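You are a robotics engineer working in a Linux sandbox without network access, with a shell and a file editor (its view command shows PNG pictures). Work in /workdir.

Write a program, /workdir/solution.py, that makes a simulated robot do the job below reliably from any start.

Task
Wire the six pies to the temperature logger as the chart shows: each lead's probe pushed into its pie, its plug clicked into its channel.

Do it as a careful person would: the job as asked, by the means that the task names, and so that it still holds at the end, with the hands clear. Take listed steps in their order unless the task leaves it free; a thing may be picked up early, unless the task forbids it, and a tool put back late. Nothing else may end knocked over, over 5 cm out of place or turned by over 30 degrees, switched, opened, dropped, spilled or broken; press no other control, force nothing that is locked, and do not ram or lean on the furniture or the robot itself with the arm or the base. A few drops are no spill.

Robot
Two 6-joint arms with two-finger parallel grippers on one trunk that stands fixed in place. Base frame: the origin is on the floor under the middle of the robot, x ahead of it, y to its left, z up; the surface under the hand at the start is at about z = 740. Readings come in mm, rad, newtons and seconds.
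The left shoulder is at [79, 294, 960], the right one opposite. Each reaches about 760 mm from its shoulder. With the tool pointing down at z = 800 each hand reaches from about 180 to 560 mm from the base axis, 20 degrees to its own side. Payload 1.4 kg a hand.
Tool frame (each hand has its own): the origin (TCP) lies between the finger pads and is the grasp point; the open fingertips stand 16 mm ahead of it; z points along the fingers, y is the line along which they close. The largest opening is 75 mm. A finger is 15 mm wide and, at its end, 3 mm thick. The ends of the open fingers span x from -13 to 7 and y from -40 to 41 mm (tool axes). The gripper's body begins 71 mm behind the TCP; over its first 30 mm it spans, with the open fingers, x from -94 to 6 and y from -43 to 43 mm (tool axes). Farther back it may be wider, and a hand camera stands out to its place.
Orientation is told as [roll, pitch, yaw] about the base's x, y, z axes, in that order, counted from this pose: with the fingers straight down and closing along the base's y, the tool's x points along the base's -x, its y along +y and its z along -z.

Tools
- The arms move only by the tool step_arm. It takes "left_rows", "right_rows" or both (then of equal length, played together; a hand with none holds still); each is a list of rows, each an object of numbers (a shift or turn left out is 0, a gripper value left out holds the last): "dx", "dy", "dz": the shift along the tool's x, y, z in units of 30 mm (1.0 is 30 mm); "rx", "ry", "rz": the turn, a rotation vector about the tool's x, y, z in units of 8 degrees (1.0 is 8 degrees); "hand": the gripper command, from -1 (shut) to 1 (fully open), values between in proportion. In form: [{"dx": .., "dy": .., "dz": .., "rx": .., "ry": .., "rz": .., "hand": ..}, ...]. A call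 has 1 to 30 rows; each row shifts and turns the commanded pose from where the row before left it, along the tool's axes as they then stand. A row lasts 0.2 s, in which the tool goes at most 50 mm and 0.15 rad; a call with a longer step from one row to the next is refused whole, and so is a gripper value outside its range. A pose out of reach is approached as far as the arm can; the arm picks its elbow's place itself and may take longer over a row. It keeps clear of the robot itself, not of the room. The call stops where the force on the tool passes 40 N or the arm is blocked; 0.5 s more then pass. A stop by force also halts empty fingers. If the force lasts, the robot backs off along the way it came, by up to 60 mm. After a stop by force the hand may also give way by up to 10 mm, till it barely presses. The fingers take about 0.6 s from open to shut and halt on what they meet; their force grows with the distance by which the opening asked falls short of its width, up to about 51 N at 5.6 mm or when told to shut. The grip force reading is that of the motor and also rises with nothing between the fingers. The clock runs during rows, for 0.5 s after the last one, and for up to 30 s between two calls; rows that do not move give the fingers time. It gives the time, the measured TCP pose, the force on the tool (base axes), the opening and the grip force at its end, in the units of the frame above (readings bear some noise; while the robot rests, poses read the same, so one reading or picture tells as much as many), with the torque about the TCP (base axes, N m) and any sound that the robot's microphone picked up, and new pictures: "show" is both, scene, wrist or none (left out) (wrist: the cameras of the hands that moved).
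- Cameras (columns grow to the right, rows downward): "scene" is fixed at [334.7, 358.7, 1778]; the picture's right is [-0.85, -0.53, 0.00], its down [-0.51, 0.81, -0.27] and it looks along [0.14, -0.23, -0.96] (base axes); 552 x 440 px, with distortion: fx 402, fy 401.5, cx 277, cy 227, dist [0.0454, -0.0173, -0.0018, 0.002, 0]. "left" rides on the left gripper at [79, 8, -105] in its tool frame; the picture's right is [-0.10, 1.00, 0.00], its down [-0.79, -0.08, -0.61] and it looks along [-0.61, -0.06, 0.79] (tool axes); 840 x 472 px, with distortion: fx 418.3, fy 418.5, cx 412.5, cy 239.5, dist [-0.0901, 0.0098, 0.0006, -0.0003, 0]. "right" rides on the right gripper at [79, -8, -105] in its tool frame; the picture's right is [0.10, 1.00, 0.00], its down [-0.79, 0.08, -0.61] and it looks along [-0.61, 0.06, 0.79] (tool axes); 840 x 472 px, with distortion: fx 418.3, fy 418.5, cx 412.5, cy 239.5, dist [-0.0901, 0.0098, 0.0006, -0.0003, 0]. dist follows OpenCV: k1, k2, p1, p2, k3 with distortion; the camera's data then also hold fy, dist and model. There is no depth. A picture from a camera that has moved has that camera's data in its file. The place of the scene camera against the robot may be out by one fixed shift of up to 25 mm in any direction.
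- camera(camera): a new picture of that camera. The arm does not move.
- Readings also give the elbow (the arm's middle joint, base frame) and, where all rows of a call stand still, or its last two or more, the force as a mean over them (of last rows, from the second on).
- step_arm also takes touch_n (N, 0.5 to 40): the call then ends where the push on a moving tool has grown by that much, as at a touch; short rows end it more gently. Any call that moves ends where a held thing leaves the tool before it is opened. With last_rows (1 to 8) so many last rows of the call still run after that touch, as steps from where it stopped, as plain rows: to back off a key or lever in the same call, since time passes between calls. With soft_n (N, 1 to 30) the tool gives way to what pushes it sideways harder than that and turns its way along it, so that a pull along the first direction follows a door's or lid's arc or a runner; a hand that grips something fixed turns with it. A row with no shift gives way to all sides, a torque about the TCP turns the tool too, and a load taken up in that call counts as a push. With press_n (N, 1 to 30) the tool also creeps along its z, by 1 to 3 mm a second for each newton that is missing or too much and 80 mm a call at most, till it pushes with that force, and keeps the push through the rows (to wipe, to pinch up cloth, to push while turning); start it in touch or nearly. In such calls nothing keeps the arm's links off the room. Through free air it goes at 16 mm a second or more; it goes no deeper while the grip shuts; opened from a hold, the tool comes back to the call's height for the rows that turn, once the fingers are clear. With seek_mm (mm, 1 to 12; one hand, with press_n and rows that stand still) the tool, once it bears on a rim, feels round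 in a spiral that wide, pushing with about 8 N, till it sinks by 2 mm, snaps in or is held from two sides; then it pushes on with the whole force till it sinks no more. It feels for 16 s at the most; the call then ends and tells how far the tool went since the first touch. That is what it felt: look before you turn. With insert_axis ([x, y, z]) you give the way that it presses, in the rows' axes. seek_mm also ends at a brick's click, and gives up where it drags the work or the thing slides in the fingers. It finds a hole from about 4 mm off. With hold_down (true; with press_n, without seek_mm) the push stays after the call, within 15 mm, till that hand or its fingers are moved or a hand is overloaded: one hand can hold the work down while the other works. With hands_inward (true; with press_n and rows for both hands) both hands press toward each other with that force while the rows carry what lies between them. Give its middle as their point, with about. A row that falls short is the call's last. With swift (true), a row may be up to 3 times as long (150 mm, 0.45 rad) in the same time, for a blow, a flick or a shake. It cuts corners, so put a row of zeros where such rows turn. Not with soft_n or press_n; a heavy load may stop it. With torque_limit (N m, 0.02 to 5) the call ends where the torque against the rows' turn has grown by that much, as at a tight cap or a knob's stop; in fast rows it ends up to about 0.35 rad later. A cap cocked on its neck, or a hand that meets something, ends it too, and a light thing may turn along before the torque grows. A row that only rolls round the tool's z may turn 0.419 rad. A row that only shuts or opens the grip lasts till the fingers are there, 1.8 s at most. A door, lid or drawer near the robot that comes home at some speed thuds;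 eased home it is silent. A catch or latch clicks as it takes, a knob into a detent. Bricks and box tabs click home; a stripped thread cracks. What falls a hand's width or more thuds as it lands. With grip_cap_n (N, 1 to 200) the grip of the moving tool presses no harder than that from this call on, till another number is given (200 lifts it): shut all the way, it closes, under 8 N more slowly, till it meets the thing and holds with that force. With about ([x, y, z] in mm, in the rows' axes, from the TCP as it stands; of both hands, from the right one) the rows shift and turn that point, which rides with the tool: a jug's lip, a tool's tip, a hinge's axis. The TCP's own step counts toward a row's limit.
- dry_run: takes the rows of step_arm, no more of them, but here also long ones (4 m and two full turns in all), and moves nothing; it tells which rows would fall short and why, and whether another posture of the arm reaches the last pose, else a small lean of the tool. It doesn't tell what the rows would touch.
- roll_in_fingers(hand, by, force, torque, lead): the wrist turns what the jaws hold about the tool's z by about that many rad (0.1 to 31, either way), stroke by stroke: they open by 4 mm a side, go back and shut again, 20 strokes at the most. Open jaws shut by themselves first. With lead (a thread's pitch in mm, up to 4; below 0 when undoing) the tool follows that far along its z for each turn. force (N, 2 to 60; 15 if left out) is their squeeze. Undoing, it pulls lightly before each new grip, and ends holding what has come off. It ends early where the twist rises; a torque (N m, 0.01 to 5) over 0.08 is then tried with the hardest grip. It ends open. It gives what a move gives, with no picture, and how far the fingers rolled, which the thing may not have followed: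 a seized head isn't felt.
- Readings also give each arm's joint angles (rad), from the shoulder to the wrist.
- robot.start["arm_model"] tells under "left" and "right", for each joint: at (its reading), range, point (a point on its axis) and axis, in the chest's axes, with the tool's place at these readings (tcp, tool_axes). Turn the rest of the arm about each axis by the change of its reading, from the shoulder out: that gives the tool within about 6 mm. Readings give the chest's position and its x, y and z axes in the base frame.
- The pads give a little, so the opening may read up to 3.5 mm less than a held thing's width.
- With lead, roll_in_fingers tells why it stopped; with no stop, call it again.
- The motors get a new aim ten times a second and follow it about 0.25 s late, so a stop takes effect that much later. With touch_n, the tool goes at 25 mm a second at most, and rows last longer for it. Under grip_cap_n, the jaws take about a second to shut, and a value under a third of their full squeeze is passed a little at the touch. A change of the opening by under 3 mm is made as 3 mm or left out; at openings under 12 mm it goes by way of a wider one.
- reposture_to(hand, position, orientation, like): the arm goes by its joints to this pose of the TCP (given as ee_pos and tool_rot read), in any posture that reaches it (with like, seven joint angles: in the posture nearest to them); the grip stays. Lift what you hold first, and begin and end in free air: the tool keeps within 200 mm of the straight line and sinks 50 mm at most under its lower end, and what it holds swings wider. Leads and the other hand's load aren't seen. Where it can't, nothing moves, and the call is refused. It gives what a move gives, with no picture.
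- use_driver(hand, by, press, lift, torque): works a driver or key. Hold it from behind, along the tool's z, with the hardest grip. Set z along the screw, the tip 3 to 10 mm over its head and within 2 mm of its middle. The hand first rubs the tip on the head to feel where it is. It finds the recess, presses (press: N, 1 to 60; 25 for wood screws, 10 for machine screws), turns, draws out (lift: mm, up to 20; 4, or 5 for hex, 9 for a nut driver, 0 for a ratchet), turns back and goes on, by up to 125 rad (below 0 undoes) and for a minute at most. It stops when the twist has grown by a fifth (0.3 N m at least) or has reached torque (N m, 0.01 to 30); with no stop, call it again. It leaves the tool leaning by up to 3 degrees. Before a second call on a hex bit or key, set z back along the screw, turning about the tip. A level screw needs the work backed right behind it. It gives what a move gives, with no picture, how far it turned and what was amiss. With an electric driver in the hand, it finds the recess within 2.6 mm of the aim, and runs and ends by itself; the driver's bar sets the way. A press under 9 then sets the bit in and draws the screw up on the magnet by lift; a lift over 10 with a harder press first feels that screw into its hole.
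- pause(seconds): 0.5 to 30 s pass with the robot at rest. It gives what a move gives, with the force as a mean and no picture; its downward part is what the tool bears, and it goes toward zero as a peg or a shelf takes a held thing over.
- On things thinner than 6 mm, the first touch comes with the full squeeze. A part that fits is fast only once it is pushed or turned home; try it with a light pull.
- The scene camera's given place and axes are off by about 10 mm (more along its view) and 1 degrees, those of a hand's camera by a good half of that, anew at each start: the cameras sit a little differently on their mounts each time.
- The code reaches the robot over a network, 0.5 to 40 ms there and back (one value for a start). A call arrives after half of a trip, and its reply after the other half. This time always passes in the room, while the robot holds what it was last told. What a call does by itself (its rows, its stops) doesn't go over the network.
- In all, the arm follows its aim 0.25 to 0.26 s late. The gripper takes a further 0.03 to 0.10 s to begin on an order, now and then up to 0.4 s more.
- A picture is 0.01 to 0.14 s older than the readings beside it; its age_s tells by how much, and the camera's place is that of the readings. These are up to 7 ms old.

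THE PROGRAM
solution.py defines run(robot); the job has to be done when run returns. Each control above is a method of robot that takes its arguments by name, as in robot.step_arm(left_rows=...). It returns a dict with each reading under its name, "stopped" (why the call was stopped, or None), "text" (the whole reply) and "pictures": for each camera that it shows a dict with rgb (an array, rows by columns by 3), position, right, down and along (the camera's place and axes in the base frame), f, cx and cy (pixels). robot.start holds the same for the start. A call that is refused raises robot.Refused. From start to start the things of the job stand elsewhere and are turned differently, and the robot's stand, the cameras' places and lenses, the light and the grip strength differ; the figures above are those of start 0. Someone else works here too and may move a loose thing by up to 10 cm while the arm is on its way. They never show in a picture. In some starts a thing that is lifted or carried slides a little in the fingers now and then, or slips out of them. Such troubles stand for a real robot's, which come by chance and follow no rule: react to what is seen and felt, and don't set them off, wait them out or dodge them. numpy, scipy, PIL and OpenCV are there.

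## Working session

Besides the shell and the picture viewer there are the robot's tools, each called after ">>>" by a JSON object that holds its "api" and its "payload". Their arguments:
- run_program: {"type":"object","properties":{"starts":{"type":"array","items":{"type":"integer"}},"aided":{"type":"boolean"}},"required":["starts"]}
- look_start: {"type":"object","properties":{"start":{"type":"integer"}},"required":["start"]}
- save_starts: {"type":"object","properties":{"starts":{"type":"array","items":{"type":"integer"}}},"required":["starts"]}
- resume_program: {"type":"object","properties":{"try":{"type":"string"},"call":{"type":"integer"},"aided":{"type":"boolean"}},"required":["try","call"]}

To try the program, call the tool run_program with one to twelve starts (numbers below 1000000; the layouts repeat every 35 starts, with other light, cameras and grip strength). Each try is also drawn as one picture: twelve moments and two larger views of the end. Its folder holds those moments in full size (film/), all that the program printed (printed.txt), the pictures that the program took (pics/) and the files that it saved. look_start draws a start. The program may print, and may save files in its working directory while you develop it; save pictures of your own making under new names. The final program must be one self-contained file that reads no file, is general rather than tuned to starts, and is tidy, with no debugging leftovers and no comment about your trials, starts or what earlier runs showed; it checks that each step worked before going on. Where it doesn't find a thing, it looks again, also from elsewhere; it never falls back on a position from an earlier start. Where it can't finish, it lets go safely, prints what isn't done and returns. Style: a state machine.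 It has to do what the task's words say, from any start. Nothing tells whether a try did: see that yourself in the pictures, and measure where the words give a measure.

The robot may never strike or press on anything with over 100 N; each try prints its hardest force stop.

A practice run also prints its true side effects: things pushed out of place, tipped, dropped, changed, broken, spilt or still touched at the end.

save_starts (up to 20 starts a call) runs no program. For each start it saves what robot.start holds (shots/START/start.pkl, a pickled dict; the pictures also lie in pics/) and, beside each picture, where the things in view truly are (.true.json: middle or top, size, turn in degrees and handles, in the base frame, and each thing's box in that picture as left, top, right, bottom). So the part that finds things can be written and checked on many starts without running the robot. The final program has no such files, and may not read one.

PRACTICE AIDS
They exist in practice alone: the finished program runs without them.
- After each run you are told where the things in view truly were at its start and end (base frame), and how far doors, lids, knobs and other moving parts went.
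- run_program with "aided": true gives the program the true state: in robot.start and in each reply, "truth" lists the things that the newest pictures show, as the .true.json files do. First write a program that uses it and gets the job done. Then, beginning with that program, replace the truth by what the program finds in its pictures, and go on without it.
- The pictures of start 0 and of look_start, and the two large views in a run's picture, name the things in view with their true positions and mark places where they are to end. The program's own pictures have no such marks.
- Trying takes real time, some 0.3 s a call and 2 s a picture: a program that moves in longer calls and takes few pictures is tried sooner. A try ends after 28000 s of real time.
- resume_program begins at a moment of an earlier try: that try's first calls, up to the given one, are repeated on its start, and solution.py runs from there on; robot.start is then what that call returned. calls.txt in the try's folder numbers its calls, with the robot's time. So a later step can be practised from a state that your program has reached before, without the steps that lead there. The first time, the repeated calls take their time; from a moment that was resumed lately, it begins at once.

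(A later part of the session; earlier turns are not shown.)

```bash
cd /workdir; cat dev/p7_insert.py; cat dev/p6_pivot.py
```

```text
# ---------------------------------------------------------------- putting an end into its hole

FEELING_FORCE = 4.0
TESTING_FORCE = {"plug": 10.0, "probe": 5.5}
# Where the tip is set down, one touch after the other: beyond the hole as the camera sees it, and to its side.
TOUCHES = np.array([[5, 0, 0], [0, 0, 0], [0, 0, 0], [-2, 0, 0], [2, 0, 0], [-4, 1, 0], [-6, 0, 0], [4, -1, 0]])
OVER_ENDS, OVER_LEADS = 915, 1020        # heights of the TCP that clear the standing ends, and any loop of their leads


def upright_pose(held, tip, stance):
    """Pose of the hand that holds an end with its tip at a point.

    A stance is the hand's compass direction and the degrees by which the end leans from upright along it."""
    yaw, lean = np.moveaxis(stance, -1, 0)
    R = leaning(yaw, swing_of(held))
    R = rot(np.radians(lean)[..., None] * R[..., 1]) @ rot(np.cross(turn(R, held.axis), -UP)) @ R
    return tip - turn(R, held.tip), R


def stances(rig, arm, held, index, leans=(0,)):
    """Stances over a hole, and their merit: 1 with ample room, 0 or less with none."""
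    hole, offsets = rig.holes[index], np.array(list(itertools.product(range(-40, 41, 10), leans)), float)
    options = offsets + [heading(hole - arm.base), 0]
    over = lambda height: upright_pose(held, hole + height * UP, options)
    depth = PIN_LENGTH[held.kind]
    q, room = arm.reading_for(*over(-depth - 12))[2:]
    room = np.minimum(room, arm.room(*over(25)))
    gap = hand_clearance(rig, *over(-depth), RELEASE_OPENING)
    cramped = np.clip(.05 - room_from_frame(*arm.pushing(q, -20 * UP, held.tip), arm.side), 0, .15)
    merit = np.minimum(np.minimum((room - .02) / .07, (gap + 8) / 16), 1) - np.abs(offsets) @ [.005, .25]
    return options, np.where(room > .005, merit - 3 * cramped * np.clip(merit, 0, 1), -2)


def plan_swing(rig, arm, held, index):
    """The least swing that will do for a hole, the one that suits it best, and the largest."""
    swings = np.arange(22, 59, 3)
    merit = stances(rig, arm, swung(held, swings[:, None]), index)[1].max(1)
    good = swings[merit > min(.05, merit.max() - .3)]
    least, most = good.min() - 1, good.max() + 1
    wanted = min(max(31, least + 9), least + .45 * (most - least))
    H.log("swings", merit.round(1).tolist(), least, wanted, most)  # dev
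    return min(least, wanted - 5), wanted, min(most + 1, max(42, wanted + 7))


def choose_stance(rig, arm, held, index, tried):
    """The best stance over a hole, if possible one that differs from those that were tried."""
    hole = rig.holes[index]
    options, merit = stances(rig, arm, held, index, leans=(0, -2.5, 2.5, -4.5, 4.5))
    worn = sum(np.abs(options[:, 0] - stance[0]) < 15 for stance in tried)
    for k in np.argsort(.6 * worn - merit)[:20]:
        H.log("stance", options[k], f"merit {merit[k]:.2f}")  # dev
        heights = 26, -PIN_LENGTH[held.kind] - 15
        if merit[k] > -.8 and arm.reaches(*(upright_pose(held, hole + height * UP, options[k]) for height in heights)):
            return options[k]
    raise Trouble("the hand has no room over the hole")


def hover(rig, arm, held, index, tried):
    """Bring the held end upright over its hole, wherever that is now; the hole's place and the stance."""
    top, moved = rig.tops[index // 6], True
    low = np.interp(swing_of(held), (42, 54), (26, 16))      # any higher, the hole would be out of the picture
    for _ in range(4):
        hole, stance = rig.holes[index], choose_stance(rig, arm, held, index, tried)
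        nearer = hole - 60 * unit((hole - arm.base) * [1, 1, 0])
        over = lambda height: nearest_in_reach(arm, *upright_pose(held, hole + height * UP, stance),
                                               upright_pose(swung(held, 55), nearer + height * UP, stance))
        if rig.standing:
            arm.move(over(80), over(50), over(low))
        else:
            p, R = arm.pose          # a low way drags the lead's other end least
            arm.move(nearest_in_reach(arm, np.r_[p[:2], over(26)[0][2]], R, over(26)), over(26), over(low))
        view = arm.look()
        seen = top.sight(view, index)
        if seen is not None or not moved or top.holes_seen(view, top.pose, within=4):
            return hole if seen is None else seen, stance
        arm.move(over(80), viewpoint(arm, np.r_[top.pose[:2], top.z], 290, stance[0], 15, ahead=14))
        if not top.track(arm.look()):
            raise Trouble("the %s is not where it was" % top.name)
        moved = norm(rig.holes[index] - hole) > 5
    raise Trouble("the %s keeps moving" % top.name)


def tip_of(arm, held):
    return held.carried(*arm.pose).tip


def lift_off(arm, height):
    """Read positions that take the tool straight up to a height."""
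    p = arm.read_pose[0]
    return np.array([p] + [np.r_[p[:2], height]] * 2)


def touch_down(arm, held, p, R):
    """Set the tip down at a read pose and lean on it lightly.

    It comes in from one side each time, so that the joints' friction and play act alike."""
    way_in = np.array([[-4, 5, 9], [-4, 5, 9], [0, 0, 6], [0, 0, 3], [0, 0, 0], [0, 0, -3], [0, 0, -3]])
    way_in = p + way_in @ about_z(heading(p - arm.base)).T
    arm.press((np.vstack([lift_off(arm, p[2] + 9), way_in]), R), np.zeros(3))
    arm.press(arm.read_pose, [-FEELING_FORCE * UP] * 2, held.tip)


def brush_aside(arm, p, R):
    """Take the tip round a read pose, just above the top, so that no lead stays where the body would pinch it."""
    radii = np.r_[5, 8, np.full(9, 12), 6]
    circle = radii[:, None] * about_z(heading(arm.read_pose[0] - p) + 45 * np.arange(len(radii)))[..., 0]
    arm.press((np.r_[p[:2], arm.read_pose[0][2] + 2] + circle, R), np.zeros(3))


def is_caught(arm, held):
    """Whether the tip stays put when it is pushed to either side with hardly any weight on it."""
    p, R = arm.read_pose
    for sign, limit in ((1, 9), (-1, 13)):
        before = arm.read_pose[0]
        arm.press((p, R), [3 * sign * R[:, 1] - 1.5 * UP] * 2, held.tip)
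        H.log("caught", f"{abs((arm.read_pose[0] - before) @ R[:, 1]):.1f}", arm.read_pose[0] - p, arm.force)  # dev
        if abs((arm.read_pose[0] - before) @ R[:, 1]) > limit:
            return False
    arm.press((p, R), [-FEELING_FORCE * UP] * 2, held.tip)
    return True


def works_in(arm, held, level, miss):
    """Stir the tip toward a hole close by and push on it; whether it sinks below the top's level and is held there."""
    down, depth = -FEELING_FORCE * UP, lambda: level - tip_of(arm, held)[2]
    p, R = arm.read_pose
    if depth() < 5:
        sideways = np.r_[np.linspace(1.2, 2.2, 8), 0][:, None] * about_z(45 * np.arange(9))[..., 0]
        arm.press((p + np.clip(miss, -2, 2), R), down + sideways, held.tip)
        H.log("stir", f"{depth():.1f}", arm.read_pose[0] - p, arm.force)  # dev
    if depth() < 1:
        return False
    p, R = arm.read_pose
    arm.press((p - 2.5 * UP, R), [-TESTING_FORCE[held.kind] * UP] * 3, held.tip)
    H.log("sink", f"{depth():.1f}", arm.force)  # dev
    return arm.rig.snapped or depth() > 4.5 and is_caught(arm, held)


def enter(rig, arm, colour, held, index, hole, stance):
    """Try to bring the tip of the held end into its hole; the end in the tool frame, and whether it is in.

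    The tip is first set down just beyond the hole, where the camera sees both on one level.
    Each further touch is aimed by what the last one missed."""
    top = rig.tops[index // 6]
    arm.nudge(*upright_pose(held, hole + 13 * UP, stance))
    view = arm.look()
    held, seen = in_hand_again(view, colour, held), top.sight(view, index)
    hole = hole if seen is None else seen
    H.draw(view, [held.carried(*arm.pose)], "aim", 130, 2, [hole])  # dev
    axes, level = about_z(heading(hole - view.pos)), hole[2]
    p, R = arm.reading_near(*upright_pose(held, hole, stance))
    for count, offset in enumerate(TOUCHES @ axes.T):
        touch_down(arm, held, p + offset, R)
        view = arm.look()
        held = in_hand_again(view, colour, held)
        tip = tip_of(arm, held)
        seen = top.hole_near(view, index, tip - offset)
        miss = -offset if seen is None else np.clip(seen - tip, -10, 10)
        ahead, aside, _ = miss @ axes
        H.log("touch", count, f"miss {ahead:.1f} {aside:.1f} seen {seen is not None} depth {level - tip[2]:.1f} by reading", (hole - tip) @ axes, arm.force)  # dev
        H.draw(view, [held.carried(*arm.pose)], "touch", 130, 2, [tip + miss])  # dev
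        if seen is not None and (ahead < -3 or abs(aside) > 2.5):
            level = tip[2]
        elif works_in(arm, held, level, miss):
            return held, True
        p = p + offset + miss
        if count == 0 and rig.standing and level - tip_of(arm, held)[2] < 3:
            brush_aside(arm, p, R)
    arm.press((lift_off(arm, p[2] + 15), R), np.zeros(3))
    return held, False


def push_home(rig, arm, held):
    """Push an entered end straight down, harder and harder, until it snaps in and once more; whether it did."""
    p, R = arm.read_pose

    def press(force, ahead):
        reply = arm.press((np.r_[p[:2], arm.read_pose[0][2] - ahead], R), [-force * UP] * 3, held.tip)
        H.log("press", force, f"depth {(PIE_Z if held.kind == 'probe' else SOCKET_Z) - tip_of(arm, held)[2]:.1f}", arm.read_pose[0] - p, arm.force, reply["stopped"], rig.snapped)  # dev
        return not reply["stopped"] and norm((arm.read_pose[0] - p)[:2]) < 5 + force / 5

    for force in range(8 if held.kind == "probe" else 12, 37, 4):
        if not press(force, 3 if force < 10 else 2):
            break
        if rig.snapped:
            press(min(force + 4, max(force, 24)), 2)
            break
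    if force > 12 and arm.force[2] > force / 2:
        press(force / 2, 0)
    press(4, 0)
    arm.relax()
    return rig.snapped


def withdraw(arm):
    """Open the fingers and draw them back along their length, so that they slip out from under any lead."""
    arm.stay(2, opening=RELEASE_OPENING)
    p, R = arm.pose
    drawn = lambda height: nearest_in_reach(arm, p + R[:, 2] * height / R[2, 2], R, (p + height * UP, R))
    arm.move(drawn(18), step=12)
    arm.move(drawn(45), drawn(OVER_ENDS - p[2]), step=22)


def rise(arm, height):
    """Take the hand up to a height, and somewhat back along its fingers, so that a lead on them slips off their tips."""
    p, R = arm.pose
    way = UP - R[:, 2]
    easy = np.r_[arm.base[:2] + 280 * unit((p - arm.base)[:2]), height], leaning(heading(np.cross(R[:, 1], UP)), 25)
    arm.move(nearest_in_reach(arm, p + way * max(height - p[2], 0) / way[2], R, easy), step=22)


def draw_out(arm):
    """Lift the held end straight up, out of any hole that it is in; whether it came."""
    p, R = arm.pose
    for height in (12, 25, 40):
        arm.nudge(p + height * UP, R, free=False)
        if arm.pose[0][2] - p[2] < height - 11:
            return False
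    return True


# ---------------------------------------------------------------- swinging an end in the fingers
#
# An end is picked up crosswise to the fingers, but it goes in upright. The other hand's
# fingertip swings it in a light grip; its swing is the angle from the fingers to its pin.

PUSHING_EDGE = np.array([6.0, 0, 5])     # the point of the shut fingers that bears on the pin
LEVER = 8.0                              # how far ahead of the body it bears
FACING = 50                              # the swing at which the pin lies flat on those fingers


def swing_of(held):
    return np.degrees(np.arctan2(held.axis[..., 0], held.axis[..., 2]))


def swung(held, swing):
    axis = about_y(swing) @ UP
    return End(held.kind, held.grip + GRIP_TO_FRONT[held.kind] * axis, axis)


def pusher_pose(holder, meeting, held, swing, lead=0.0, back=0.0):
    """Pose of the other hand whose fingers hold the pin at a swing; lead is added along its push."""
    push, along = about_y(FACING) @ [-1, 0, 0], np.array([0.0, holder.side, 0])
    R = np.c_[push, np.cross(along, push), along]
    contact = swung(held, swing).front + about_y(swing) @ [PIN_RADIUS[held.kind] - lead, 0, LEVER]
    return meeting[0] + meeting[1] @ (contact - R @ (PUSHING_EDGE + [0, 0, back])), meeting[1] @ R


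def plan_meeting(rig, holder, held, tether):
    """A pose of the holding hand, beside the tin, at which both arms have room and the lead stays slack."""
    pusher, s = rig.other(holder), holder.side
    options = np.array(list(itertools.product((-10, -50, 30), (190, 160, 130, 90), (35, 45, 25), (20, 10, 30))), float)
    dx, dy, yaw, tilt = options.T
    p = np.c_[rig.tin[0] + dx, rig.tin[1] + s * dy, np.full(len(dx), 935)]
    R = rot(np.radians(-20 * s) * about_z(-s * yaw)[..., 0]) @ leaning(-s * yaw, tilt)
    room = holder.room(p, R)
    for swing, lead, back in ((120, 0, 80), (120, 0, 0), (25, 20, 0)):
        room = np.minimum(room, pusher.room(*pusher_pose(holder, (p, R), held, swing, lead, back)))
    cost = np.abs(options - options[0]) @ [3e-4, 4e-4, 6e-4, 6e-4] - np.minimum(room, .2)
    if tether is not None:
        cost += .003 * np.maximum(norm(p - tether) - 290, 0)
    best = cost.argmin()
    H.log("meeting", options[best], f"room {room[best]:.2f}")  # dev
    return p[best], R[best]


class SideSight(Sight):
    """A Sight of a held end against the room. Its pin counts more, as a black body hardly shows on the dark floor."""

    def __init__(self, view, colour):
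        super().__init__(view, colour, back=13)
        if colour == "black":
            self.layers[..., 3] = 1

    def quality(self, end):
        outline, seen = super().quality(end)
        pin, axis = PIN_LENGTH[end.kind], end.axis[:, None]
        points = end.front[:, None] + np.r_[np.linspace(2, pin - 3, 8), -4.5, -3, pin + 2, pin + 4][:, None] * axis
        aside = 3 * unit(np.cross(points - self.view.pos, axis))
        left, middle, right = (self.view.sample(points + k * aside, self.logs)[0] for k in (-1, 0, 1))
        ridge = np.clip(np.sum((middle - left) * (middle - right), -1), 0, np.minimum(norm(middle - left), norm(middle - right)) ** 2)
        return .75 * outline + ridge / (ridge + .1) @ np.repeat([1, -1], [8, 4]) / 32, seen


def from_the_side(view, colour, held, shift, swings, about):
    """The held end in a view whose pose is given in the holder's tool frame.

    It is sought within shift of its place, and swung by between two angles about a point so far ahead of its grip."""
    sight, swinging = SideSight(view, colour), near_held(swung(held, swing_of(held) + np.mean(swings)))

    def place(x):
        end = swinging(x)
        return End(end.kind, end.front - about * (end.axis - held.axis), end.axis)

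    for reach in (shift, 2 * shift):
        x, quality = sight.search(place, (reach, reach, 0, int(np.ptp(swings)) // 4 + 1, 0))
        if quality > .45:
            break
    return sight.refine(place, x, np.array([20, 20, .5, 50, .3]))


def watch(holder, colour, held, shift, swings, about=0.0):
    """The held end as the other hand's camera sees it."""
    view = holder.rig.other(holder).look()
    p, R = holder.pose
    view.pos, view.R = (view.pos - p) @ R, R.T @ view.R
    found = from_the_side(view, colour, held, shift, swings, about)
    H.log("watch", found.grip, f"swing {swing_of(found):.1f} q{found.quality:.2f} seen{found.seen:.2f} w{holder.width}")  # dev
    H.draw(view, [found], "watch", 90, 1)  # dev
    if found.quality < .3 or not holding(holder):
        raise Trouble("the held %s %s is not seen from the side" % (colour, held.kind))
    return found


def loosen(arm):
    for _ in range(3):
        arm.stay(opening=0, grip_cap_n=LIGHT_GRIP)
        if arm.squeeze < 13:
            return
        arm.stay(2, opening=0, grip_cap_n=FULL_GRIP)
    raise Trouble("the grip does not loosen")


def meet(rig, holder, held, tether):
    """Bring the held end and the other hand's shut fingers near each other."""
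    pusher = rig.other(holder)
    meeting = plan_meeting(rig, holder, held, tether)
    p, R = holder.pose
    raised = nearest_in_reach(holder, np.r_[p[:2], max(p[2], 890)], R, meeting)
    waiting = pusher_pose(holder, meeting, held, 120, back=130)
    rig.drive({holder: holder.path([raised, meeting], step=24),
               pusher: pusher.path([nearest_in_reach(pusher, *waiting, pusher_pose(holder, meeting, held, 120))])}, 0)


def pivot(rig, holder, colour, held, least, wanted, most):
    """Swing the held end toward wanted, till it is under most; the end in the tool frame."""
    pusher, meeting = rig.other(holder), holder.pose
    swing = swing_of(held)
    pose = lambda end, swing, lead=0, back=0: pusher_pose(holder, meeting, end, swing, lead, back)
    pusher.move(pose(held, swing + 30, back=50), pose(held, swing + 30), step=25)
    seen = first = watch(holder, colour, held, 9, (-28, 14), about=GRIP_TO_FRONT[held.kind])
    swing, lead = swing_of(seen), 8.0
    for _ in range(3):
        pusher.nudge(*pose(first, swing + 8))
        loosen(holder)
        for _ in range(8):
            aim = max(wanted, swing - 35, least + .35 * (swing - least))
            pusher.nudge(*pose(first, aim, lead), free=False)
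            seen = watch(holder, colour, seen, 5, (aim - swing - 25, 10))
            swing = swing_of(seen)
            lever = ((pusher.pose[0] + pusher.pose[1] @ PUSHING_EDGE - holder.pose[0]) @ holder.pose[1] - seen.front) @ seen.axis  # dev
            H.log(f"aim {aim:.0f} lead {lead:.1f} lever {lever:.1f} slid", seen.grip - first.grip, pusher.force, holder.squeeze)  # dev
            if swing < min(wanted + 5, most):
                break
            lead = min(lead + np.clip(.6 * np.radians(swing - aim) * GRIP_TO_FRONT[held.kind], -7, 6), 26)
        holder.stay(opening=0, grip_cap_n=FULL_GRIP)
        pusher.nudge(*pose(first, swing + 25), free=False)
        seen = watch(holder, colour, seen, 5, (-12, 16))
        swing = swing_of(seen)
        if swing < most + 1.5:
            break
    slid = (seen.grip - first.grip) * [1, 0, .5]
    return swung(End(held.kind, held.front + slid, held.axis), swing)


def part(rig, holder):
    """Take the other hand away from the held end and home."""
    pusher = rig.other(holder)
    p, R = pusher.pose
    pusher.move(nearest_in_reach(pusher, p - 70 * R[:, 2] + 15 * UP, R, home_pose(pusher)), home_pose(pusher))
```

```bash
cd /workdir; cat dev/p4_survey.py; cat dev/harness.py
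```

```text
# ---------------------------------------------------------------- survey

def home_pose(arm):
    return np.array([270.0, arm.side * 350, 950]), leaning(0, 0)


def go_home(rig, *arms):
    rig.drive({arm: arm.path([home_pose(arm)]) for arm in arms or rig.arms})
    for arm in arms or rig.arms:
        if not arm.in_step:
            arm.get_in_step()


def nearest_in_reach(arm, p, R, toward):
    """The first pose with some room to the joints' limits on the way from (p, R) to another pose."""
    share = np.linspace(0, 1, 11)[:, None]
    ps, Rs = p + share * (toward[0] - p), R @ rot(share * rotvec(R.T @ toward[1]))
    good = arm.room(ps, Rs) > .04
    k = np.argmax(good) if good.any() else -1
    return ps[k], Rs[k]


def viewpoint(arm, target, distance, yaw, tilt, ahead=0.0):
    """A pose near the one whose camera sees target from this far, some degrees above its fingertips."""
    R = leaning(yaw, tilt)
    camera = arm.mount[0]
    sight = about_y(ahead) @ unit(FINGERTIP * [1, 0, 1] - camera)
    p = target - R @ (camera + distance * sight)
    radial = heading(target - arm.base)
    easy = arm.base * [1, 1, 0] + about_z(radial) @ [340, 0, min(p[2], 930)]
    return nearest_in_reach(arm, p, R, (easy, leaning(radial, max(tilt, 15))))


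def measure_hands(rig):
    """Find where each camera sits by its fingertips, seen against the table at several openings."""
    for shift, opening in ((0, 75), (25, 45), (50, 75), (-25, 45), (75, 60), (-50, 75), (100, 45)):
        arms = [arm for arm in rig.arms if len(arm.fingertips) < 7]
        if not arms:
            return
        poses = {arm: (home_pose(arm)[0] + [abs(shift) + 30, arm.side * shift, -30], leaning(0, 0)) for arm in arms}
        rig.drive({arm: arm.path([pose]) for arm, pose in poses.items()}, opening)
        for arm in arms:
            arm.measure_fingertips(arm.look())
    if min(len(arm.fingertips) for arm in rig.arms) < 3:
        raise Trouble("the fingertips are not seen")


def holes_from_here(arm, kind, middle, half, adjust=lambda view: None):
    """Places of the holes seen with the fingers open and shut, which hide different parts of the picture."""
    z = PIE_Z if kind == "pie" else SOCKET_Z
    found = []
    for opening in (0, FULL_OPENING) if arm.width < 30 else (FULL_OPENING, 0):
        if abs(arm.width - opening) > 5:
            arm.stay(opening=opening)
        view = arm.look()
        adjust(view)
        pixels = find_holes(view, kind, middle, half)
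        for point in view.on_plane(pixels, z) if len(pixels) else []:
            if all(norm(point - other) > 4 for other in found):
                found.append(point)
        yield np.reshape(found, (-1, 3))


def pattern_pose(model, found, middle, reach, tolerance):
    """(x, y, yaw) of a pattern of six holes if all of them are among those found."""
    pairs = match_pattern(model + np.r_[middle[:2], 0], found, reach, .45, tolerance)
    if len(pairs) < 6:
        return None
    points = found[[pairs[k] for k in range(6)]]
    centre = points.mean(0)
    factor = np.vdot(model @ [1, 1j, 0], (points - centre) @ [1, 1j, 0]) / np.sum(model ** 2)
    return np.r_[centre[:2], np.degrees(np.angle(factor))] if abs(abs(factor) - 1) < .17 else None


def find_tin(rig):
    for x, y in ((340, 30), (270, 30), (410, 30), (340, 120), (340, -60), (420, 120), (260, -60)):
        arm = rig.left if y > 0 else rig.right
        if abs(rig.other(arm).pose[0][1]) < 280:
            go_home(rig, rig.other(arm))
        arm.move(viewpoint(arm, np.array([x, y, PIE_Z]), 320, 0, 0, ahead=3))
        for found in holes_from_here(arm, "pie", (350, 30), (220, 300)):
            rig.tin = pattern_pose(PIE_GRID, found, (350, 30), 300, 10)
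            if rig.tin is not None:
                return arm
    raise Trouble("the tin is not found")


def find_logger(rig, arm):
    rig.logger = rig.tin + [150, 0, 0]
    guess = np.r_[rig.logger[:2], PIE_Z]

    def adjust(view):
        pixels = find_holes(view, "pie", rig.tin, (130, 160))
        if len(pixels) >= 4:
            pairs = match_pattern(rig.holes[:6], view.on_plane(pixels, PIE_Z), 38, .15, 7)
            if len(pairs) >= 4:
                rig.fit_view(view, rig.holes[list(pairs)], pixels[list(pairs.values())])

    for dy, yaw, distance, ahead in ((0, -10, 290, -5), (30, -25, 270, 0), (-30, 0, 260, 4), (0, -35, 240, 6)):
        arm.move(viewpoint(arm, guess + [0, dy, 0], distance, arm.side * yaw, 0, ahead))
        for found in holes_from_here(arm, "socket", guess, (100, 200), adjust):
            pose = pattern_pose(SOCKET_ROW, found, guess, 130, 3.5)
            if pose is not None:
                rig.logger = pose
                return
    raise Trouble("the logger is not found")


def drop_odd_view(rig, arm):
    """Leave out a view that is at odds with the others, as when a joint's play happened to lie on the other side."""
    views = arm.sightings

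    def strain_without(odd):
        arm.sightings = [view for view in views if view is not odd]
        rig.calibrate()
        return arm.errors.strain + 20 * (odd is not None)

    strain_without(min(views + [None], key=strain_without))
    H.log("odd view", len(views), len(arm.sightings), arm.errors.strain)  # dev


def calibrate_arm(rig, arm):
    """Look at tin and logger from postures like those of the work."""
    tin, logger = np.r_[rig.tin[:2], PIE_Z], np.r_[rig.logger[:2], SOCKET_Z]
    between = (2 * tin + logger) / 3
    radial = heading(between - arm.base)
    s = arm.side
    looks = [(between, 300, -s * 10, 0, 3), (between, 270, radial, 10, 5), (tin, 270, -s * 5, -12, 6),
             (tin, 260, radial - s * 40, 5, 8), (between + [0, s * 130, 0], 290, s * 10, 0, 0),
             (between, 270, -s * 85, 15, 8), (between, 280, radial - s * 25, 45, 16), (tin, 230, radial, 35, 10),
             (logger, 220, radial + s * 10, 35, 5), (between, 290, s * 15, 30, 12)]
    for look in looks:
        arm.move(viewpoint(arm, *look), opening=0)
        view = arm.look()
        if len(rig.identify_holes(view, *((60, .18) if len(arm.sightings) < 2 else (25, .1)))) >= 4:
            arm.sightings.append(view)
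            rig.calibrate()
            if len(arm.sightings) > 3 and arm.errors.strain > 35:
                drop_odd_view(rig, arm)
    H.log("calibrated", arm.name, len(arm.sightings), arm.errors.strain)  # dev
    if len(arm.sightings) < 5:
        raise Trouble("the %s camera does not see enough of the holes" % arm.name)


class Top:
    """The top of the tin or of the logger, with the look by which it is found again if it is moved."""

    STEP = 1.5
    # The kind of hole, the index of the first, their pattern, the height and the outline.
    SHAPES = {"tin": ("pie", 0, PIE_GRID, PIE_Z, (-96, 81, -128, 128)),
              "logger": ("socket", 6, SOCKET_ROW, SOCKET_Z, (-34, 62, -127, 127))}

    def __init__(self, rig, name, views):
        self.rig, self.name = rig, name
        self.kind, self.first, self.pattern, self.z, self.outline = self.SHAPES[name]
        detail, weight = np.moveaxis([self.patch(view, self.detail(view), self.pose, 0) for view in views], 1, 0)
        self.look = np.float32(detail.sum(0) / (weight.sum(0) + .5))

    @property
    def pose(self):
        return getattr(self.rig, self.name)

    def detail(self, view):
        """The picture's brightness or, for the tin, warmth; and where the hand leaves it in view."""
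        red, green, blue = cv2.split(np.log(view.rgb + np.float32(15)))
        return np.dstack([green if self.name == "logger" else red - blue, 1 - silhouette(view, own_hand(view))])

    def patch(self, view, detail, pose, margin):
        """The contrasts on the top as it would be at a pose, and their weights."""
        x0, x1, y0, y1 = self.outline + margin * np.array([-1, 1, -1, 1])
        values, seen = view.sample(placed(plane_grid(x0, x1, y0, y1, 0, self.STEP), pose, self.z), detail)
        level, weight = values[..., 0], values[..., 1] * seen
        blur = lambda sigma: cv2.GaussianBlur(level * weight, (0, 0), sigma) / (cv2.GaussianBlur(weight, (0, 0), sigma) + 1e-3)
        return np.tanh(3 * (blur(1) - blur(7 if self.name == "logger" else 22))) * weight, weight

    def match(self, view, reach=114):
        """The pose at which the view shows the top best, and by how much that beats its present pose."""
        detail, turns, scores = self.detail(view), np.arange(-24, 25, 3), []
        overlap = lambda a, b: cv2.matchTemplate(a, b, cv2.TM_CCORR)
        for degrees in turns:
            new, weight = self.patch(view, detail, self.pose + [0, 0, degrees], reach)
            energy = overlap(new ** 2, np.ones_like(self.look)) * (overlap(weight, self.look ** 2) + .3 * np.sum(self.look ** 2))
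            scores.append(overlap(new, self.look) / np.sqrt(np.maximum(energy, 1)))
        scores, middle = np.array(scores), int(reach / self.STEP)
        k, i, j = np.unravel_index(scores.argmax(), scores.shape)
        pose = self.pose + [0, 0, turns[k]]
        pose[:2] = placed(np.array([i - middle, j - middle, 0]) * self.STEP, pose, 0)[:2]
        here = scores[len(turns) // 2, middle - 1:middle + 2, middle - 1:middle + 2].max()
        H.log("match", self.name, pose - self.pose, f"{scores.max():.2f} here {here:.2f}")  # dev
        return pose, scores.max(), scores.max() - here

    def holes_seen(self, view, pose, taken=False, within=10.5):
        """{index in the pattern: place} of the free holes, or the taken ones, that show near their places at a pose."""
        pixels = find_holes(view, self.kind, pose, (100, 130))
        if not len(pixels):
            return {}
        sought = [k for k in range(6) if (self.first + k in self.rig.standing) == taken]
        offsets = view.on_plane(pixels, self.z) - placed(self.pattern, pose, self.z)[sought, None]
        nearest = {k: row[norm(row).argmin()] for k, row in zip(sought, offsets) if norm(row).min() < within}
        return {k: placed(self.pattern[k], pose, self.z) + offset for k, offset in nearest.items()}

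    def hole_near(self, view, index, place):
        """Where, level with a place at which it is expected, a view shows a hole or its neighbours put it; else None."""
        pixels = find_holes(view, self.kind, place, (25, 25))
        gaps = norm(np.cross(view.rays(pixels), place - view.pos)) if len(pixels) else np.array([np.inf])
        if gaps.min() < 5.5:
            return view.on_plane(pixels[gaps.argmin()], place[2])
        seen = self.sight(view, index)
        return None if seen is None else view.on_plane(view.project(seen), place[2])

    def fitted(self, pose, seen):
        """The pose, corrected by holes that were seen."""
        indices, places = list(seen), np.reshape(list(seen.values()), (-1, 3))
        misfit = lambda x: np.r_[(placed(self.pattern[indices], pose + x, self.z) - places).ravel() / .5, x / [6, 6, 1.5]]
        return pose + least_squares(misfit, np.zeros(3), loss="soft_l1").x

    def track(self, view):
        """Take note if the view shows that the top has been moved; whether it shows the top at all."""
        pose, seen = self.pose, self.holes_seen(view, self.pose)
        if len(seen) < (2 if self.name == "logger" else 4):
            found, score, gain = self.match(view)
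            if score > .42 and gain > .22:
                pose, seen = found, self.holes_seen(view, found)
            elif not seen and score - gain < .3:
                return False
        pose = self.fitted(pose, seen)
        if norm(placed(self.pattern, pose, 0) - placed(self.pattern, self.pose, 0)).max() > 8:
            H.log("MOVED", self.name, pose - self.pose, list(seen))  # dev
            setattr(self.rig, self.name, pose)
        return True

    def sight(self, view, index):
        """Where a hole is by this view's reckoning, even if only its neighbours show; None if they do not."""
        seen, k = self.holes_seen(view, self.pose), index - self.first
        holes = placed(self.pattern, self.pose, self.z)
        H.log("holes", index, {self.first + j: (place - holes[j])[:2].round(1).tolist() for j, place in seen.items()})  # dev
        while k in seen or len(seen) > 1:
            fitted, points, pixels = copy.copy(view), holes[list(seen)], view.project(list(seen.values()))
            if self.rig.fit_view(fitted, points, pixels, (2.5, .7)) < 1.5:
                return view.pos + view.R @ ((holes[k] - fitted.pos) @ fitted.R)
            del seen[max(seen, key=lambda j: norm(seen[j] - holes[j]))]
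        return None


def look_over(rig):
    """Look at tin and logger from above, to find them again if they have been moved; the taken holes that are empty."""
    arm, empty = rig.left if rig.tin[1] > 0 else rig.right, set()
    for top in rig.tops:
        arm.move(viewpoint(arm, np.r_[top.pose[:2], top.z], 320, -10 * arm.side, 0, ahead=8), opening=0)
        view = arm.look()
        top.track(view)
        empty |= {top.first + k for k in top.holes_seen(view, top.pose, taken=True, within=4)}
        H.draw(view, [], "over", sc=1)  # dev
    go_home(rig, arm)
    H.log("empty", empty)  # dev
    return empty


def survey(rig):
    """Find tin and logger, and calibrate both arms on them."""
    for arm in rig.arms:
        arm.sightings = []
    go_home(rig)
    measure_hands(rig)
    first = find_tin(rig)
    find_logger(rig, first)
    for arm in (first, rig.other(first)):
        calibrate_arm(rig, arm)
        go_home(rig, arm)
    if not rig.row_is_known():
        raise Trouble("the sockets are never seen all together")
    views = rig.left.sightings + rig.right.sightings
    rig.tops = Top(rig, "tin", views), Top(rig, "logger", views)
    for arm in rig.arms: arm.sightings = []  # dev
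# development only: logging proxy + checkpoints
import pickle, time, glob, os, json
import numpy as np
np.set_printoptions(precision=1,suppress=True,linewidth=200)
class Proxy:
    def __init__(s,robot):
        s.__dict__['r']=robot; s.start=robot.start; s.Refused=robot.Refused; s.n=0; s.t=robot.start['t']; s.last=robot.start; s.truth={}; s.npic=0
        s.note(robot.start)
    def note(s,o):
        for t in o.get('truth',[]): s.truth[t['name']]=t
    def __getstate__(s): return dict(n=s.n,t=s.t,truth=s.truth,npic=s.npic)
    def __setstate__(s,d): s.__dict__.update(d)
    def __getattr__(s,name):
        if name.startswith('_') or name=='r': raise AttributeError(name)
        def f(**k):
            o=getattr(s.r,name)(**k); s.n+=1; s.note(o)
            if 't' in o: s.t=o['t']; s.last=o
            with open('trace.txt','a') as fh:
                extra=[l for l in o['text'].split('\n') if not l.startswith(('left','right','chest','t:'))]
                kk={a:(len(b) if a.endswith('rows') else b) for a,b in k.items()}
                hs=[h for h in('left','right') if h+'_rows' in k and h+'_ee_pos' in o]
                print(s.n,s.t,name,kk,*[f"{o[h+'_ee_pos']} F{o[h+'_force']} w{o[h+'_width']} g{o[h+'_gripper_force']}" for h in hs],*extra if name!='camera' else [],file=fh)
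            return o
        return f
ROBOT=None
def log(*a):
    with open('log.txt','a') as fh: print(f'[{ROBOT.n} {ROBOT.t:.0f}]',*a,file=fh)
def wrap(robot):
    global ROBOT; ROBOT=Proxy(robot); return ROBOT
def save(obj,tag):
    os.makedirs('ck',exist_ok=True)
    for a in getattr(obj,'rig',obj).arms:
        for v in a.sightings: v.rgb=np.zeros((1,1,3),np.uint8)
    pickle.dump(obj,open(f'ck/{ROBOT.n}_{tag}.pkl','wb')); log('checkpoint',tag)
def load(path,robot):
    global ROBOT
    obj=pickle.load(open(glob.glob('/workdir/runs/'+path)[0],'rb'))
    p=obj.robot if hasattr(obj,'robot') else obj.rig.robot
    p.__dict__['r']=robot; p.start=robot.start; p.Refused=robot.Refused; p.last=robot.start; ROBOT=p
    return obj
def draw(view,ends,name=None,crop=None,sc=2,pts=()):
    import cv2, core
    im=(255*(view.rgb[...,::-1]/255.)**.7).astype(np.uint8)
    im=cv2.resize(im,None,fx=sc,fy=sc,interpolation=cv2.INTER_CUBIC)
    P=lambda p:tuple(np.round((view.project(p)+.5)*sc*8-4).astype(int).tolist())
    for e,col in zip(ends,[(0,255,255),(255,0,255),(255,255,0),(0,0,255)]*3):
        L=core.BODY_LENGTH[e.kind]
        for s,t in [(0,5.5),(0,-5.5),(-L,5.5),(-L,-5.5),(-L/2,5.5),(-L/2,-5.5),(0,0),(core.PIN_LENGTH[e.kind],0)]:
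            cv2.circle(im,P(e.strip(view,np.array(float(s)),np.array(float(t)))),12,col,-1,cv2.LINE_AA,3)
    for p in pts: cv2.circle(im,P(p),12,(0,255,0),-1,cv2.LINE_AA,3)
    if crop:
        c=(view.project(ends[0].front if len(ends) else pts[0])*sc).astype(int); h=crop*sc
        im=cv2.copyMakeBorder(im,h,h,h,h,0); c=np.clip(c,0,np.array(view.rgb.shape[1::-1])*sc); im=im[c[1]:c[1]+2*h,c[0]:c[0]+2*h]
    if name: os.makedirs('dbg',exist_ok=True); cv2.imwrite(f'dbg/{ROBOT.n:04d}_{name}.png',im)
    return im

def seen(view):
    import copy
    v=copy.copy(view); del v.rgb; v.arm=view.arm.name; v.mount=view.arm.camera_mount; v.n=ROBOT.n; v.tag=TAG
    v.truth=ROBOT.last.get('truth'); v.tin,v.logger=view.arm.rig.tin,view.arm.rig.logger
    with open('views.pkl','ab') as fh: pickle.dump(v,fh)
TAG=''
def truth_end(colour,kind):
    t=ROBOT.truth.get(f'{colour} {kind}')
    return t and (t['centre'],t.get('yaw',0)+90,t.get('tilt'))

def record(name,item):
    with open(name+'.pkl','ab') as fh: pickle.dump((ROBOT.n,item),fh)
def records(path):
    with open(path,'rb') as fh:
        while True:
            try: yield pickle.load(fh)
            except EOFError: return
STOP=None
def state(job):
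    global TAG
    t=job.task; TAG=f"{t.colour}_{t.kind}_{job.state}" if t and job.state!='choose' else job.state
    tr=t and ROBOT.truth.get(f'{t.colour} {t.kind}')
    log('STATE',TAG,f'cpu{time.process_time():.0f}',*((tr['centre'],tr.get('tilt')) if tr and job.state in('choose','approach','recover') else ()))
    if job.state!='survey':
        os.makedirs('ck',exist_ok=True); pickle.dump(job,open(f'ck/{ROBOT.n}_{TAG}.pkl','wb'))
    if STOP and STOP(job): job.state='finish'
```

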